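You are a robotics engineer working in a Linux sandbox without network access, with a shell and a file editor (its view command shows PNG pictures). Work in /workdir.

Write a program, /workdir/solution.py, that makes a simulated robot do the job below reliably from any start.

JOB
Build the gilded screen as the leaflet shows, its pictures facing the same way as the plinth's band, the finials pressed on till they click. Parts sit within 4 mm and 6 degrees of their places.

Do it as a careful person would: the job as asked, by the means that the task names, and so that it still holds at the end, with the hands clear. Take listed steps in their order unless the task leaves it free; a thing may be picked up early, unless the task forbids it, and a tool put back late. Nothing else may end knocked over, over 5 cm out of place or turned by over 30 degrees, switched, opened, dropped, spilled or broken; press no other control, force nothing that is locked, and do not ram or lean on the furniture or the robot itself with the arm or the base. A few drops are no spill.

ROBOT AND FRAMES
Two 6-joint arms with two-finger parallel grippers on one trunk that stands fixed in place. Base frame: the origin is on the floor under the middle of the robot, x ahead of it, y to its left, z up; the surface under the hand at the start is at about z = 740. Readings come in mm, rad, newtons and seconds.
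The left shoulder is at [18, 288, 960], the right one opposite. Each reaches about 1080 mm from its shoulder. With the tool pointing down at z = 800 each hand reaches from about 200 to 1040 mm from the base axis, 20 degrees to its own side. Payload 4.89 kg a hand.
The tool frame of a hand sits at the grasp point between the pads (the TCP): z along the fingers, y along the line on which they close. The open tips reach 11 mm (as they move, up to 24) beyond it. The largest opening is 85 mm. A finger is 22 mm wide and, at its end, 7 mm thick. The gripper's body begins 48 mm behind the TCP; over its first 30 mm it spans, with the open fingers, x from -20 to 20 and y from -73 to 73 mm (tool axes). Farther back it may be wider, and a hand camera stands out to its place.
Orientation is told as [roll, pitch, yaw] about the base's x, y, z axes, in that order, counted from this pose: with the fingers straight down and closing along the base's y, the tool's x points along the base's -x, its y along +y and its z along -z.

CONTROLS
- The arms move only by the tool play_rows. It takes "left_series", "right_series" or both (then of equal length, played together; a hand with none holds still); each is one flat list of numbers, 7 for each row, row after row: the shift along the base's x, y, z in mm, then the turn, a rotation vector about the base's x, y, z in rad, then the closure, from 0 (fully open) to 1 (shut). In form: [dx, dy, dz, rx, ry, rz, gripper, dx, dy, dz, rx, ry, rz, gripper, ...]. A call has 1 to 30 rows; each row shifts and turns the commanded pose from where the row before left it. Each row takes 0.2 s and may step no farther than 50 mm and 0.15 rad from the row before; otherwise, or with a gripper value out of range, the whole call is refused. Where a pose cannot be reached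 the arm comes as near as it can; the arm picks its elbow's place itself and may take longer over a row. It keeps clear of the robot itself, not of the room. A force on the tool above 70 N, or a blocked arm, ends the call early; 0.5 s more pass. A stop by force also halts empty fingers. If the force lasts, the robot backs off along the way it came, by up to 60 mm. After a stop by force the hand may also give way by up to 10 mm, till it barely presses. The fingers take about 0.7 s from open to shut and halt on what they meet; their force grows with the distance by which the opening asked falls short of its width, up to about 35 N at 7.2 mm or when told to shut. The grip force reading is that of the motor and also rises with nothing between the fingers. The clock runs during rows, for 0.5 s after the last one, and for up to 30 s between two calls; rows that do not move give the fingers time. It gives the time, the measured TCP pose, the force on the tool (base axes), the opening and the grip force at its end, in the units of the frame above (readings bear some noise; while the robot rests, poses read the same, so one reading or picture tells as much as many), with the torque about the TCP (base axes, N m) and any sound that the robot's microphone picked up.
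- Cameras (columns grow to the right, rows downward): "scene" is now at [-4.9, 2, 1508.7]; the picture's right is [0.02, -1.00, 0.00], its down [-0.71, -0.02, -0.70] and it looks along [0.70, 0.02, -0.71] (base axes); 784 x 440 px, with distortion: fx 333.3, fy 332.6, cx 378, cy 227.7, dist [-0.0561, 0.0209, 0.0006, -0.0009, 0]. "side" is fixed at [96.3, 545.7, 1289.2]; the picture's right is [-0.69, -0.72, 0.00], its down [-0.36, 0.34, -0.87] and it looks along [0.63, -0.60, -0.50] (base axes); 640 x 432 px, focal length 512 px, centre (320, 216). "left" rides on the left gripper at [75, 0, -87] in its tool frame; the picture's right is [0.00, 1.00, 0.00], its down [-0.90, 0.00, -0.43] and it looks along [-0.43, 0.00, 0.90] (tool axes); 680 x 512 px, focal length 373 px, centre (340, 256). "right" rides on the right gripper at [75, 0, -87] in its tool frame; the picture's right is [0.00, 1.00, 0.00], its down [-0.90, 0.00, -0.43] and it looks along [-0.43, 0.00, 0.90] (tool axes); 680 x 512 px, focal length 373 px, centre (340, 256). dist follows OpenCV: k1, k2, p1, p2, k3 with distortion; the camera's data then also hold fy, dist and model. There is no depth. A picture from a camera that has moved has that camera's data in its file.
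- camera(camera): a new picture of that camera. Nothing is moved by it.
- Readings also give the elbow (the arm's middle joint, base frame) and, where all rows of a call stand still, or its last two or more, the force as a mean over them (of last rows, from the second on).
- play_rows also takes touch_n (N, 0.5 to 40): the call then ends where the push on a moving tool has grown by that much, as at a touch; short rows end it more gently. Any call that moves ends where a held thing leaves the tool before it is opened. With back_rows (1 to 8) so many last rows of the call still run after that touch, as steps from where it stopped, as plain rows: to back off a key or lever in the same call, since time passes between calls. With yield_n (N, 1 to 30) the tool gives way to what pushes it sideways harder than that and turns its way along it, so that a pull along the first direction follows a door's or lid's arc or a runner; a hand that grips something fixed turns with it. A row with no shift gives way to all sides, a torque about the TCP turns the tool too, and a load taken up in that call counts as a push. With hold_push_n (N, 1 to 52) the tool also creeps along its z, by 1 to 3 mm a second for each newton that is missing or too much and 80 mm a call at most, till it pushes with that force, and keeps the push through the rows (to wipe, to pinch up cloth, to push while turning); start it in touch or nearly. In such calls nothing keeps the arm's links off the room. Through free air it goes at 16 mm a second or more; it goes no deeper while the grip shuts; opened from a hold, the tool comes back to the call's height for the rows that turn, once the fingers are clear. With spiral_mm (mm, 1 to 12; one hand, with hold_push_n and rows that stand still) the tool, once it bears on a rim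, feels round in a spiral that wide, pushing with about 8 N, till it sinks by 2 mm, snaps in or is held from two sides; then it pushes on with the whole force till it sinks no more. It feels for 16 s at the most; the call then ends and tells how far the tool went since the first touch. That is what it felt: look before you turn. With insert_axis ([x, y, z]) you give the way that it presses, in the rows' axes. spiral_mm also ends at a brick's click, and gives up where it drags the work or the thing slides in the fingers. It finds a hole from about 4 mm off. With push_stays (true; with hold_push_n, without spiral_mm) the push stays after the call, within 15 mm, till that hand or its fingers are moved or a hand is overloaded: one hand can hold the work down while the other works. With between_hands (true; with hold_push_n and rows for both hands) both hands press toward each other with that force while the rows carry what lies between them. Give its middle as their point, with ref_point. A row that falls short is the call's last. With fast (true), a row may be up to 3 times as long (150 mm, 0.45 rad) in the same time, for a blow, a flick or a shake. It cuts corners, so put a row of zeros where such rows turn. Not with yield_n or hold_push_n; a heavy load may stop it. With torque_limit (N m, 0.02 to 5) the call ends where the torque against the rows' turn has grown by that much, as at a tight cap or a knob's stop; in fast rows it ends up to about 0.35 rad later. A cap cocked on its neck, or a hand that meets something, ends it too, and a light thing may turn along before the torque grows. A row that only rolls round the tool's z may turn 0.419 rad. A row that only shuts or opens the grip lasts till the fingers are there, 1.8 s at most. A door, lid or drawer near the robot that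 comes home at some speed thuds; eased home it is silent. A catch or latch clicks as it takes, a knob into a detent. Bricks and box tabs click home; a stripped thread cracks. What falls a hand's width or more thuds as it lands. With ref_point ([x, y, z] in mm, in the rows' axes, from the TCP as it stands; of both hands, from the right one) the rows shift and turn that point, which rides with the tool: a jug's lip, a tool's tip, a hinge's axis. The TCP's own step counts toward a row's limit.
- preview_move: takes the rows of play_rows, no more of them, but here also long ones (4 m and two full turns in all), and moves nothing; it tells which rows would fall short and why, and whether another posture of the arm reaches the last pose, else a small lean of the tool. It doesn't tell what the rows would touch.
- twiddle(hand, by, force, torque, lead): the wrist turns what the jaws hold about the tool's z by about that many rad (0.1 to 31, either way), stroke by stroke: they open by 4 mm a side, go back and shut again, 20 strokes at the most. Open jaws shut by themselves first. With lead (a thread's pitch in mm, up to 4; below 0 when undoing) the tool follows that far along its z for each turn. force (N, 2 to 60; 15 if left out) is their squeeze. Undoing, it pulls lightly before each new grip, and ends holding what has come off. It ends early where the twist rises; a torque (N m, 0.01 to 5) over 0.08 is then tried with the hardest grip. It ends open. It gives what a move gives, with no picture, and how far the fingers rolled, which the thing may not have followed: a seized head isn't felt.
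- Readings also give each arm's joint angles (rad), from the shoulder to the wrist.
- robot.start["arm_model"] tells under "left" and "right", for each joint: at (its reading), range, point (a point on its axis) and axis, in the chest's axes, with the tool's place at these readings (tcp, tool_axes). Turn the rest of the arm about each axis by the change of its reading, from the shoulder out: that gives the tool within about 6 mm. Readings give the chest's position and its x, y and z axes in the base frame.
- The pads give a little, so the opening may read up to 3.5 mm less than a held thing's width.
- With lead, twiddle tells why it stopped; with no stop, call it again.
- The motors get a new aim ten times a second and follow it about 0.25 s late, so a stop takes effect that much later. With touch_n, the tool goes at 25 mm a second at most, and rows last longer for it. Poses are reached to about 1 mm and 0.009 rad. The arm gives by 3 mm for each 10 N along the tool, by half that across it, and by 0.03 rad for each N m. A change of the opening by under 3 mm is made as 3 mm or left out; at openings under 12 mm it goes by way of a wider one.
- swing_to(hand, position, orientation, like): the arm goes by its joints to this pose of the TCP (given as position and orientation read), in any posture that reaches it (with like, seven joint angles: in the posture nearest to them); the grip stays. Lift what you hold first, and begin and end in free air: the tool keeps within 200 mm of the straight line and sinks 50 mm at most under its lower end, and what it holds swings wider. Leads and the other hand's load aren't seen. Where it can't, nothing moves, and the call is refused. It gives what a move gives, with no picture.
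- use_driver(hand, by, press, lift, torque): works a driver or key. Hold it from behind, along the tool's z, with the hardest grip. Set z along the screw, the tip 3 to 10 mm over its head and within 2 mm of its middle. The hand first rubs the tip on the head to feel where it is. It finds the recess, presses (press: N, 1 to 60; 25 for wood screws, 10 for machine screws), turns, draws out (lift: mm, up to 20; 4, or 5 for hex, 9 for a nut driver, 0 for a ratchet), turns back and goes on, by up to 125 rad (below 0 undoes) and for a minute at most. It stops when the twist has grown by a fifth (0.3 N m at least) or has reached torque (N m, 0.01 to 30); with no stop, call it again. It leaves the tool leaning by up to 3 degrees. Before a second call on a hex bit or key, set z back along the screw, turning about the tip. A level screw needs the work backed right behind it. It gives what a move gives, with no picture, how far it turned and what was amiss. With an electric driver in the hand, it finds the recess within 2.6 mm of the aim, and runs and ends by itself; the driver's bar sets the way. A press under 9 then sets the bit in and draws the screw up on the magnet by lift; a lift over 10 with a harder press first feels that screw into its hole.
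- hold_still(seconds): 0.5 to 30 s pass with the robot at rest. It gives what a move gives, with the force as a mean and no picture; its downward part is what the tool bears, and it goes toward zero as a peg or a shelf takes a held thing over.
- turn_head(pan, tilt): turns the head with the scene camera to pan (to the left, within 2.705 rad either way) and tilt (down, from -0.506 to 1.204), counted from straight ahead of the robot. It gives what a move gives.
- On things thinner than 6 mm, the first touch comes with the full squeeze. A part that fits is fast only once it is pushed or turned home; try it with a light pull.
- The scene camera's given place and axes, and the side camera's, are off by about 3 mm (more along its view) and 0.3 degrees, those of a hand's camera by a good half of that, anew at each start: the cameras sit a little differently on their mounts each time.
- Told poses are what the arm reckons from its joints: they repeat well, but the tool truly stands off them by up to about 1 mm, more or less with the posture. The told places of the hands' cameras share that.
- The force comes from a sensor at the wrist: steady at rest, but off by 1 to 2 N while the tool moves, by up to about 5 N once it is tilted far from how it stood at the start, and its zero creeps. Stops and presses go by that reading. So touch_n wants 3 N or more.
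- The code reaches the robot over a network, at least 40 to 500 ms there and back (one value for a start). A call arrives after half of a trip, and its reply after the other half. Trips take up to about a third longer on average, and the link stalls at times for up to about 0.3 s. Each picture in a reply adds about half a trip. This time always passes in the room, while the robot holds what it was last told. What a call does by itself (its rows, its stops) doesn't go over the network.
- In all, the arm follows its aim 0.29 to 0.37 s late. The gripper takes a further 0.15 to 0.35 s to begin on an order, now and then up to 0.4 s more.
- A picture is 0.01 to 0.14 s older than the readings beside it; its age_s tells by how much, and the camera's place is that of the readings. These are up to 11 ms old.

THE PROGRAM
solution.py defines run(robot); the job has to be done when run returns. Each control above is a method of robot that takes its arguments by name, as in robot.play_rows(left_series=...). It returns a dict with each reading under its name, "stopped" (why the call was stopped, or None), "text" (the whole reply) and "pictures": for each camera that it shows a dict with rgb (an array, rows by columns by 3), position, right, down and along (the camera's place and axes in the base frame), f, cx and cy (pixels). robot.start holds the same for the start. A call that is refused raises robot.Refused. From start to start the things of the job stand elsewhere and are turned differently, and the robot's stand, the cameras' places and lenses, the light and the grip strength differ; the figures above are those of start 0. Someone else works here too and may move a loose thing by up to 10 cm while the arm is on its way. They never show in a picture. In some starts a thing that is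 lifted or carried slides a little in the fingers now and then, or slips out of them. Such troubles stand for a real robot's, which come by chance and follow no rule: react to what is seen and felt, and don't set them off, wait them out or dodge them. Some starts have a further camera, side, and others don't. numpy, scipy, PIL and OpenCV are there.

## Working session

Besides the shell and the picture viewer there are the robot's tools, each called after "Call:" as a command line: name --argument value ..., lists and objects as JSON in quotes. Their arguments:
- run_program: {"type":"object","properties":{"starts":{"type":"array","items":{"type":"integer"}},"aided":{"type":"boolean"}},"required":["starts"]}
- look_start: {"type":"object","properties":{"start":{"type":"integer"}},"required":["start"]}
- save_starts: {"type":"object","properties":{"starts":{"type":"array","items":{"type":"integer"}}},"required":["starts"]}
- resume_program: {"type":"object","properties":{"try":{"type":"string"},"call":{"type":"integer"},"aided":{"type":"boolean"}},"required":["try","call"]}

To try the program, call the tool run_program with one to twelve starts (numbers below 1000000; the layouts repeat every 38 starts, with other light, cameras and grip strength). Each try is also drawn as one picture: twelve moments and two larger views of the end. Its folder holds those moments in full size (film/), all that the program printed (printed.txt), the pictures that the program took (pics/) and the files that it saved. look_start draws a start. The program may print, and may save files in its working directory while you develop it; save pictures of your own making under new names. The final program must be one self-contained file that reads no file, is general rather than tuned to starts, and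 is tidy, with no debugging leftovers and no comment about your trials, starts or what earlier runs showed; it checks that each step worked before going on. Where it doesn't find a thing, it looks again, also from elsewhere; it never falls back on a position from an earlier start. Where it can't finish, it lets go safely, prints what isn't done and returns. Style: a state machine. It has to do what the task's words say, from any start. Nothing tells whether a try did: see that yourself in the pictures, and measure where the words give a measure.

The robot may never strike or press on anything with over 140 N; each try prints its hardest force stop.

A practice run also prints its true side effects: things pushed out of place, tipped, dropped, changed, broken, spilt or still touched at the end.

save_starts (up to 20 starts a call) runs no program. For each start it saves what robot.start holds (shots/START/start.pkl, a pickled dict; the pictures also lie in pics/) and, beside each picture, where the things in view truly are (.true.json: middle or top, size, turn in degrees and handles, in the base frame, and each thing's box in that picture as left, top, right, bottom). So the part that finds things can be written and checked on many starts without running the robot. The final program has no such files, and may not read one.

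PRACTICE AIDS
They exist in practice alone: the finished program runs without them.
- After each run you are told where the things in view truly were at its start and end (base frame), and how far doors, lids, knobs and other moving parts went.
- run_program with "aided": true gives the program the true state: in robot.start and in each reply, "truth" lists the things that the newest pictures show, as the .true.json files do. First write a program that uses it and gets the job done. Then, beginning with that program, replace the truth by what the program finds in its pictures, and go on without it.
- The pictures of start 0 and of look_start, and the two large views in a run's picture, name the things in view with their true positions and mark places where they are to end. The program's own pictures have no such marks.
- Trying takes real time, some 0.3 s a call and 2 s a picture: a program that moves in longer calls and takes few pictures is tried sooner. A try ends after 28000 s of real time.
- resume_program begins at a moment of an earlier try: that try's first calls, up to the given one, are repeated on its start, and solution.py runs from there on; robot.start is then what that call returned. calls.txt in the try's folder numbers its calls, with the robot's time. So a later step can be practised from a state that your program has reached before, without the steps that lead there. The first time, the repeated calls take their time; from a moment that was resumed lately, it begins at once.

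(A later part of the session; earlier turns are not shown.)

View /workdir/v/a.png

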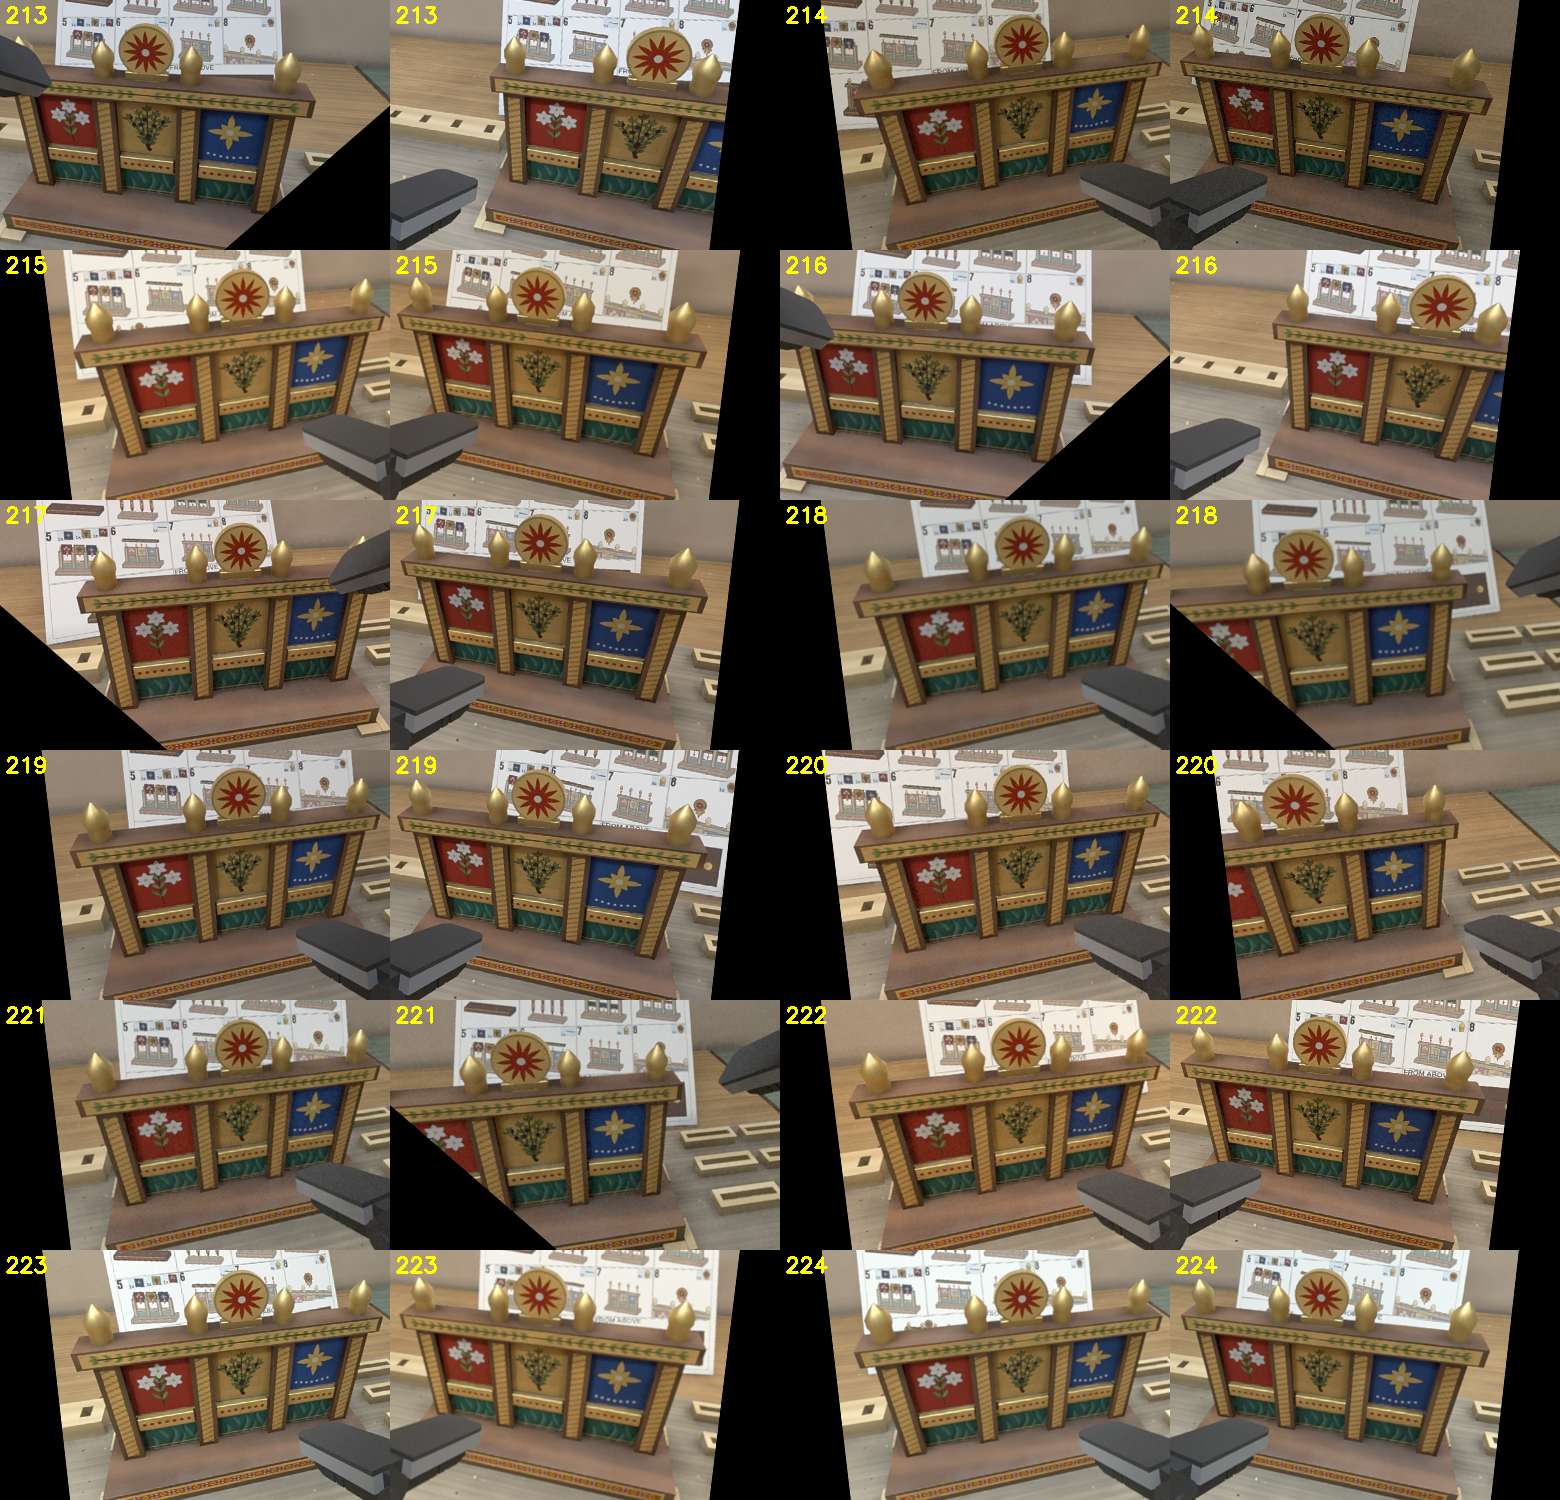

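```bash
cd /workdir && cat src/h_plan.py && cat src/z_dev.py
```

```text
# ------------------------------------------------------------------ choosing grasps

HOVER = 12.0
# Where no grasp has room, the fingers may feel their way in with so much less clearance.
SQUEEZE = 3.0
COST_LIMIT = 12.0


def tight(room):
    """The cost of having only so many mm to spare."""
    return 2 / (1 + room) if room >= 0 else np.inf


def lean_costs(tools):
    """The cost of leaning the tool; one that points upward is ruled out."""
    down = -tools[..., 2, 2]
    return np.where(down > -0.1, 0.6 * np.arccos(np.clip(down, -1, 1)) ** 2, np.inf)


def unlike(options, most):
    """The cheapest of some (cost, leg, ...), no two of them with much the same grasp."""
    kept = []
    for option in sorted((option for option in options if option[0] < np.inf), key=lambda option: option[0]):
        hand, tool = option[1].hand, option[1].grasp.tool
        rivals = [leg.grasp.tool for _, leg, *_ in kept if leg.hand is hand]
        if len(rivals) < most and all(apart(tool, rival) > 30 or norm((tool - rival)[:3, 3]) > 12 for rival in rivals):
            kept.append(option)
    return kept


class Leg:
    """One hand's share in moving a part: its grasp, and how far it opens to take the part.

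    A hand that gets the part from the other one meets it at the part's pose meeting.
    """

    def __init__(self, hand, grasp, opening=None, squeeze=0):
        self.hand, self.grasp, self.opening, self.squeeze = hand, grasp, opening, squeeze
        self.meeting = None


class Plan:
    """How a part gets into a slot.

    legs:  the hands that hold it in turn
    twin:  the turn with which the part goes into its seat; None if it is only laid down elsewhere
    sink:  how far above the seat it is let go
    """

    def __init__(self, cost, part, slot, legs, twin, sink):
        self.cost, self.part, self.slot, self.legs = cost, part, slot, legs
        self.twin, self.sink = twin, sink


class Planner:
    """Weighs the ways to bring one part into one slot."""

    def __init__(self, hands, scene, part, slot, squeeze=0):
        self.hands, self.scene, self.part, self.slot = hands, scene, part, slot
        self.kind, self.obstacles, self.squeeze = part.kind, scene.obstacles(part), squeeze
        self.neighbours = [(middle, half - squeeze) for middle, half in self.obstacles]
        self.rest, self.seat = scene.settled(part), scene.jig @ slot.seat
        self.tools = np.array([grasp.tool for grasp in self.kind.grasps])
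        self.costs = np.array([grasp.cost for grasp in self.kind.grasps])
        self.pick_costs = self.costs + lean_costs(self.rest @ self.tools)

    def seat_costs(self, tools):
        """The cost of each tool's lean at the seat, and of a camera that sees the joint from too high."""
        tools = self.seat @ tools
        sight = tools[..., :3, :3] @ CAMERA + tools[..., :3, 3] - apply(self.scene.jig, self.slot.joint)
        return lean_costs(tools) + 0.8 * np.maximum(unit(sight)[..., 2] - 0.5, 0)

    def take(self, hand, grasp):
        """The cost of picking the part up with a grasp, and the leg that does it."""
        tool, around = self.rest @ grasp.tool, self.neighbours + placed(self.rest, self.kind.shape.hull)
        room = hand.room(tool, grasp.width, self.neighbours)
        if room >= 0 and hand.room(raised(tool, 40), grasp.width, self.neighbours) >= 0:
            for extra, cost in ((22, 0), (14, 0.4), (9, 1.0), (5, 2.0)):
                opening = min(grasp.width + extra, WIDEST)
                way = hand.least_room([back(tool, far) for far in (0, 12, STANDOFF, CLEAR)], opening, around)
                if way >= 0:
                    cost += hand.stretch(back(tool, STANDOFF)) + hand.wariness(tool)
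                    return cost + tight(room) + tight(way), Leg(hand, grasp, opening, self.squeeze)
        return np.inf, None

    def put(self, hand, grasp, twin):
        """The cost of setting the part in with a grasp, and how far it then has to sink by itself."""
        tool, top = self.seat @ twin @ grasp.tool, self.kind.stroke + HOVER
        opening = min(grasp.width + RELEASE, WIDEST)
        if hand.room(raised(tool, top), grasp.width, self.obstacles) < 0:
            return np.inf, None
        for sink in range(0, self.kind.sinks + 1, 2):
            low = raised(tool, sink)
            if hand.room(low, opening, self.obstacles) >= (1 if sink else 0):
                down = [raised(tool, height) for height in np.linspace(sink, top, 5)]
                away = [back(low, far) for far in (0, 15, STANDOFF, CLEAR)]
                seated = self.obstacles + placed(self.seat, self.kind.shape.hull)
                room = min(hand.least_room(down, grasp.width, self.obstacles), hand.least_room(away, opening, seated))
                return 0.06 * sink + 2 * tight(room) + hand.stretch(raised(tool, top)), sink
        return np.inf, None

    def direct(self, limit):
        """The best plan under a cost limit by which one hand takes the part and sets it in, or None."""
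        twins, best = self.kind.twins, None
        costs = self.pick_costs[:, None] + self.seat_costs(np.array(twins) @ self.tools[:, None])
        for index in np.argsort(costs.min(1)):
            if costs[index].min() + 0.6 >= limit:
                break
            for hand in self.hands:
                taking, leg = self.take(hand, self.kind.grasps[index])
                for turn in np.argsort(costs[index]):
                    cost = costs[index, turn] + taking
                    if cost + 0.6 >= limit:
                        break
                    putting, sink = self.put(hand, leg.grasp, twins[turn])
                    if cost + putting < limit:
                        limit = cost + putting
                        best = Plan(limit, self.part, self.slot, [leg], twins[turn], sink)
        return best

    def from_hand(self, hand):
        """The best plan for the part as a hand now holds it, or None."""
        leg, plans = Leg(hand, Grasp(inverse(hand.grip), hand.opening, 0)), []
        for twin in self.kind.twins:
            cost, sink = self.put(hand, leg.grasp, twin)
            cost += self.seat_costs(twin @ leg.grasp.tool)
            if cost < np.inf:
                plans.append(Plan(cost, self.part, self.slot, [leg], twin, sink))
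        return min(plans, key=lambda plan: plan.cost) if plans else self.relay([(0, [leg])])

    def starts(self):
        """Some good ways to pick the part up, as (cost, legs), the best first."""
        options = [(cost + taking, leg)
                   for grasp, cost in zip(self.kind.grasps, self.pick_costs) if cost < 9
                   for hand in self.hands for taking, leg in [self.take(hand, grasp)]]
        return [(cost, [leg]) for cost, leg in unlike(options, 12)]

    def aside(self):
        """A plan that only takes the part out of a tight spot, or None."""
        return next((Plan(cost, self.part, self.slot, legs, None, 0) for cost, legs in self.starts), None)

    def relay(self, starts):
        """The best plan that goes on from one of some (cost, legs) with one or two hand-overs, or None."""
        if not starts or self.kind is FINIAL:
            return None
        options = [(cost + putting, Leg(hand, grasp), sink)
                   for grasp, cost in zip(self.kind.grasps, self.costs + self.seat_costs(self.tools)) if cost < 4
                   for hand in self.hands for putting, sink in [self.put(hand, grasp, UPRIGHT)]]
        ends = [(cost, leg.hand, Grasp(inverse(twin) @ leg.grasp.tool, leg.grasp.width, 0), twin, sink)
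                for cost, leg, sink in unlike(options, 20) for twin in self.kind.twins]
        return self.last_pass(starts, ends) or self.last_pass(self.middle_pass(starts), ends)

    def middle_pass(self, starts):
        """Some good ways to go on from the best starts with a hand-over, as (cost, legs)."""
        grasps = [grasp for grasp in self.kind.grasps if grasp.cost < 2.3]
        options = [(cost + grasp.cost + passing, leg, legs)
                   for cost, legs in starts[:3] for grasp in grasps[::1 + len(grasps) // 400]
                   for passing, leg in [self.pass_on(legs[-1], grasp)]]
        return [(cost, legs + [leg]) for cost, leg, legs in unlike(options, 20)]

    def last_pass(self, starts, ends):
        """The best plan that joins a start to a grasp that can set the part in, or None."""
        pairs = [(first + last, legs, grasp, twin, sink) for first, legs in starts
                 for last, hand, grasp, twin, sink in ends if hand is not legs[-1].hand]
        best = None
        for cost, legs, grasp, twin, sink in sorted(pairs, key=lambda pair: pair[0]):
            if best and cost + 1 >= best.cost:
                break
            passing, leg = self.pass_on(legs[-1], grasp)
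            if cost + passing < (best.cost if best else np.inf):
                best = Plan(cost + passing, self.part, self.slot, legs + [leg], twin, sink)
        return best

    def pass_on(self, giver, grasp):
        """The cost of passing the part to a grasp of the other hand, and the leg of that hand."""
        taker, room = Leg(giver.hand.other, grasp, min(grasp.width + 18, WIDEST)), np.inf
        for mover, opening, holder in ((taker, taker.opening, giver), (giver, giver.grasp.width + RELEASE, taker)):
            holding = gripper_boxes(holder.grasp.tool, holder.grasp.width)
            for far in (0, 15, STANDOFF, CLEAR):
                moving = gripper_boxes(back(mover.grasp.tool, far), opening)
                room = min(room, gaps(moving, holding).min() - HAND_GAP)
                if room < 0 or gaps(moving, self.kind.shape.hull).min() < 2:
                    return np.inf, None
        for meeting in self.meetings(giver, taker):
            if all(self.meeting_room(meeting, *legs) >= 0 for legs in ((taker, giver), (giver, taker))):
                taker.meeting = meeting
                return 1 + 3 * tight(room), taker
        return np.inf, None

    def meetings(self, *legs):
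        """Poses of the part over the board at which each hand comes from its own side, the best first."""
        left, right = (apply(leg.grasp.tool, (20, 0, -200)) for leg in sorted(legs, key=lambda leg: leg.hand.side))
        frame = facing(self.kind.centre, unit(left - right), self.kind.centre - (left + right) / 2)
        x, _, z = self.scene.jig[:3, 3]
        for height, dip, yaw, roll in itertools.product((130, 210, 290), (0.4, 0, 0.9, 1.4), (0, 0.4, -0.4),
                                                        (0, 0.4, -0.4)):
            place = (np.clip(x - 110, 520, 620), 0, z + height)
            turn = spin(Z, yaw) @ spin(Y, -dip) @ spin(X, roll) @ facing(0 * X, Y, -Z)
            yield pose(place) @ turn @ inverse(frame)

    def meeting_room(self, meeting, mover, holder):
        """How many mm one hand has to spare where it meets the other, and on its way there."""
        tools = [back(meeting @ mover.grasp.tool, far) for far in (0, CLEAR)]
        other = holder.hand.boxes(meeting @ holder.grasp.tool, holder.grasp.width)
        room = mover.hand.least_room(tools, WIDEST, self.obstacles) - 12
        if room < 0:
            return room
        arms = [solid for tool in tools for solid in mover.hand.arm.boxes(tool)]
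        load = placed(meeting, self.kind.shape.hull)
        return min(room, gaps(arms, other).min() - 20, gaps(load, self.obstacles).min() - 20)


def best_plan(planners):
    """The plan for the first slot that has one, given each slot's planners; else one that moves a part aside."""
    for rivals in planners:
        plan = None
        for planner in rivals:
            plan = planner.direct(plan.cost if plan else COST_LIMIT) or plan
        for planner in rivals:
            plan = plan or planner.relay(planner.starts)
        if plan:
            return plan
    return next(filter(None, (planner.aside() for rivals in planners for planner in rivals)), None)


def resting_pose(hand, scene):
    """A pose of the tool at which its part lies on a free spot, steadily if that can be."""
    kind, obstacles = hand.part.kind, scene.obstacles()
    steady = [rest.frame @ twin @ inverse(hand.grip) for rest in kind.rests if rest.steady for twin in kind.twins]
    turns = sorted(steady, key=lambda tool: tool[2, 2])[:2] + [facing(0 * X, -Z, Y), facing(0 * X, unit(X - Z), Y)]
    for turn, spot, yaw in itertools.product(turns, scene.free_spots()[:20], (0, 1, -1, 2, -2, 3, -3, 4)):
        tool = pose(spot, yaw * np.pi / 4 * Z) @ pose(turn=turn[:3, :3])
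        tips = corners(placed(tool, finger_boxes(hand.opening)))
        tool = raised(tool, spot[2] - np.vstack([apply(tool @ hand.grip, kind.shape.points), tips])[:, 2].min())
        above = raised(tool, 20)
        if (hand.least_room([above, raised(above, SLIDE), back(above, CLEAR)], WIDEST, obstacles) > 12
                and gaps(hand.load(above), obstacles).min() > 12):
            return tool
    raise Trouble('there is no free spot')


def pressing_pose(hands, point, depth, obstacles):
    """The hand and pose with which one shut finger's end best presses a point down by depth."""
    options = []
    for hand, lean, yaw in itertools.product(hands, (0, 0.15, 0.3), np.arange(4) * QUARTER):
        along = np.sin(lean) * unit((point - hand.arm.base) * (1, 1, 0)) - np.cos(lean) * Z
        tool = facing(point, along, heading(yaw)) @ pose((0, -3.75, -finger_tip(0)))
        room = hand.least_room([raised(tool, STANDOFF), tool, raised(tool, -depth)], 0, obstacles)
        options.append((min(room, 10) - 10 * lean - abs(hand.arm.twist(tool)), hand, tool, room))
    _, hand, tool, room = max(options, key=lambda option: option[0])
    if room < -2:
        raise Trouble('no hand can come down on the part')
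    return hand, tool


# ---- development layer: log, snapshots, recorder
import pickle, time, base64, traceback, sys
LOG = []
def log(*a): LOG.append(' '.join(str(np.round(x, 1 if np.ndim(x) else 2).tolist()).replace(', ', ' ') if isinstance(x, (np.ndarray, float, np.floating)) else str(x) for x in a))
def rel(a, b):
    d = inverse(a) @ b
    return np.r_[d[:3, 3], np.degrees(Rotation.from_matrix(d[:3, :3]).as_rotvec())]
class Recorder:
    def __init__(self, robot):
        self.robot, self.start, self.Refused, self.replies, self.n, self.now = robot, robot.start, robot.Refused, [], 0, 0
    def __getattr__(self, name):
        def call(**kw):
            self.n += 1
            try: r = getattr(self.robot, name)(**kw)
            except self.Refused as e:
                self.replies.append(('refused', str(e))); log('   #%d REFUSED' % self.n, name, e); raise
            rec = dict(r)
            if rec.get('pictures'): rec['pictures'] = {k: {a: b for a, b in p.items() if a != 'rgb'} for k, p in rec['pictures'].items()}
            self.replies.append((name, rec)); self.now = r.get('time_s', self.now)
            if name == 'play_rows':
                side = 'left' if 'left_series' in kw else 'right'; rows = np.reshape(kw[side + '_series'], (-1, 7))
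                extra = {k: v for k, v in kw.items() if 'series' not in k}
                log('   #%d' % self.n, side[0], len(rows), 'rows', rows[:, :3].sum(0), extra or '', '->', np.array(r[side + '_position']), 'F', np.array(r[side + '_wrist_force']), 'w', r[side + '_width'], (r['stopped'] or '').replace('the force on the tool changed by as much as was asked', 'touch').split('; the commanded pose')[0],
                    {k: r[k] for k in r if 'sound' in k or 'heard' in k} or '')
            else: log('   #%d' % self.n, name, kw)
            return r
        return call
KN = {k.name: k for k in KINDS}
def snapshot(job):
    s = job.scene
    return dict(jig=s.jig, holders=s.holders, leaflet=s.leaflet, parts=[(p.kind.name, p.pose, p.holder, p.quality) for p in s.parts],
                filled=[[x.filled for x in st] for st in s.steps], hands=[(h.correction, h.neutral, h.asked) for h in job.hands], surveys=job.surveys,
                model=job.link.readings['arm_model'], readings={k: v for k, v in job.link.readings.items() if k not in ('pictures', 'truth')})
def restore(job, d):
    s = job.scene = Scene(d['jig']); s.holders, s.leaflet = d['holders'], d['leaflet']
    s.parts = [Part(KN[n], *a) for n, *a in d['parts']]
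    for st, f in zip(s.steps, d['filled']):
        for x, y in zip(st, f):
            x.filled = y
            if y: job.finished[x] = Plan(0, Part(x.kind, s.jig @ x.seat), x, [Leg(job.hands[0], x.kind.grasps[0], 40)], UPRIGHT, 0)
    for h in job.hands: h.grip = np.eye(4)
    for h, (c, n, a) in zip(job.hands, d['hands']): h.correction, h.neutral, h.asked = c, n, a
    job.surveys = d['surveys']
def traced(cls, name, after):
    f = getattr(cls, name)
    def g(self, *a, **k):
        before = copy.copy(a[0].pose) if name == 'follow' else None
        t = time.process_time(); r = f(self, *a, **k); after(self, a, r, before, time.process_time() - t); return r
    setattr(cls, name, g)
traced(Scene, 'follow', lambda s, a, r, b, t: log('  follow', a[0].kind.name, r, 'q', a[0].quality, rel(b, a[0].pose)))
traced(Scene, 'measure', lambda s, a, r, b, t: log('  measure', len(a[0]), 'q', r[2], 'off', min((rel(r[1] @ w, r[0]) * np.r_[np.diag(w)[:3], np.diag(w)[:3]].round() for w in (a[1].kind.twins if a[1].kind is not FINIAL else [UPRIGHT])), key=lambda d: np.abs(d[3:]).sum()) if a[1].kind is not FINIAL else np.r_[r[0][:3, 3] - r[1][:3, 3], np.degrees(r[0][:2, 2])], 'moved', rel(a[2], r[0]), 'anchor', rel(s.jig @ a[1].seat, r[1])[:2], 'jig', rel(np.eye(4), s.jig)[[0, 1, 2, 5]], '%.0fs' % t))
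_lo = lock_on
def lock_on(v, b):
    c = v.camera; r = _lo(v, b)
    if not r or norm((v.camera - c)[:3, 3]) > 3.5: log('  lock', r, (v.camera - c)[:3, 3])
    return r
traced(Scene, 'search', lambda s, a, r, b, t: log('  search', a[0].name, a[1][0].fallen if a[1] else '', [(apply(inverse(s.jig), p.centre).round().tolist(), round(float(p.quality), 2)) for p in s.parts if p.kind is a[0]], '%.0fs' % t))
_bp = best_polish
def best_polish(*a):
    r = _bp(*a)
    if not a[3]: log('  inhand q', r[1], rel(a[1], r[0]))
    return r
_ps = paint_share
def paint_share(*a, **k):
    r = _ps(*a, **k)
    if sys._getframe(1).f_code.co_name in ('height_over_seat', 'follow'): log('  paint', float(r))
    return r
_fp = find_plinth
def find_plinth(v):
    r = _fp(v); log('  plinth', r[1], r[0][:3, 3] if r[0] is not None else ''); return r
class Stop(Exception): pass
def run(robot):
    rec = Recorder(robot); snaps = {}; t0 = time.time()
    if RESUME:
        d = pickle.loads(base64.b64decode(RESUME)); rec.start = dict(d['readings'], **robot.start)
    job = Job(rec); said = []
    if RESUME: restore(job, d)
    if 'before' in globals(): before(job)
    def wrap(state):
        f = getattr(job, state.name.lower())
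        def g():
            log(state.name, 'call', rec.n, 't', rec.now, 'real', round(time.time() - t0))
            if state is State.CHOOSE:
                snaps[rec.n] = copy.deepcopy(snapshot(job))
                if len(job.scene.built()) >= STOP_AT: raise Stop
            try: r = f()
            except Trouble as e:
                log('  TROUBLE', e); said.append(state.name[:3] + ':' + (job.plan.slot.kind.name[:4] if job.plan else '')); raise
            if state in (State.CHOOSE, State.REPLAN) and job.plan and r in (State.APPROACH, State.CARRY, State.HAND_OVER):
                p = job.plan; log('  plan', p.slot.kind.name, p.slot.seat[1, 3], 'cost', p.cost, 'sink', p.sink, 'from', apply(inverse(job.scene.jig), p.part.centre), [(l.hand.side, l.grasp.width, l.opening, l.grasp.tool[:3, 3].round(1).tolist(), l.grasp.tool[:3, 2].round(2).tolist()) for l in p.legs])
            return r
        setattr(job, state.name.lower(), g)
    for state in State:
        if state is not State.DONE: wrap(state)
    global print
    say = print; print = lambda *a: log('  PRINT', *a)
    try:
        job.run(State.CHOOSE if RESUME else State.PREPARE)
    except Stop:
        if 'experiment' in globals():
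            try: experiment(job)
            except Exception: log(traceback.format_exc()); said.append('EXC')
    except Exception:
        log(traceback.format_exc()); said.append('EXC')
    print = say
    open('log.txt', 'w').write('\n'.join(LOG) + '\n'); pickle.dump(dict(snaps=snaps, replies=rec.replies, start={k: v for k, v in rec.start.items()}, resume=RESUME), open('rec.pkl', 'wb'))
    say('built', len(job.scene.built()) if job.scene else 0, 'calls', rec.n, 't', round(rec.now), 'real', round(time.time() - t0), 'cpu', round(time.process_time()), 'MB', __import__('resource').getrusage(0).ru_maxrss // 1024, *said[:12])
```

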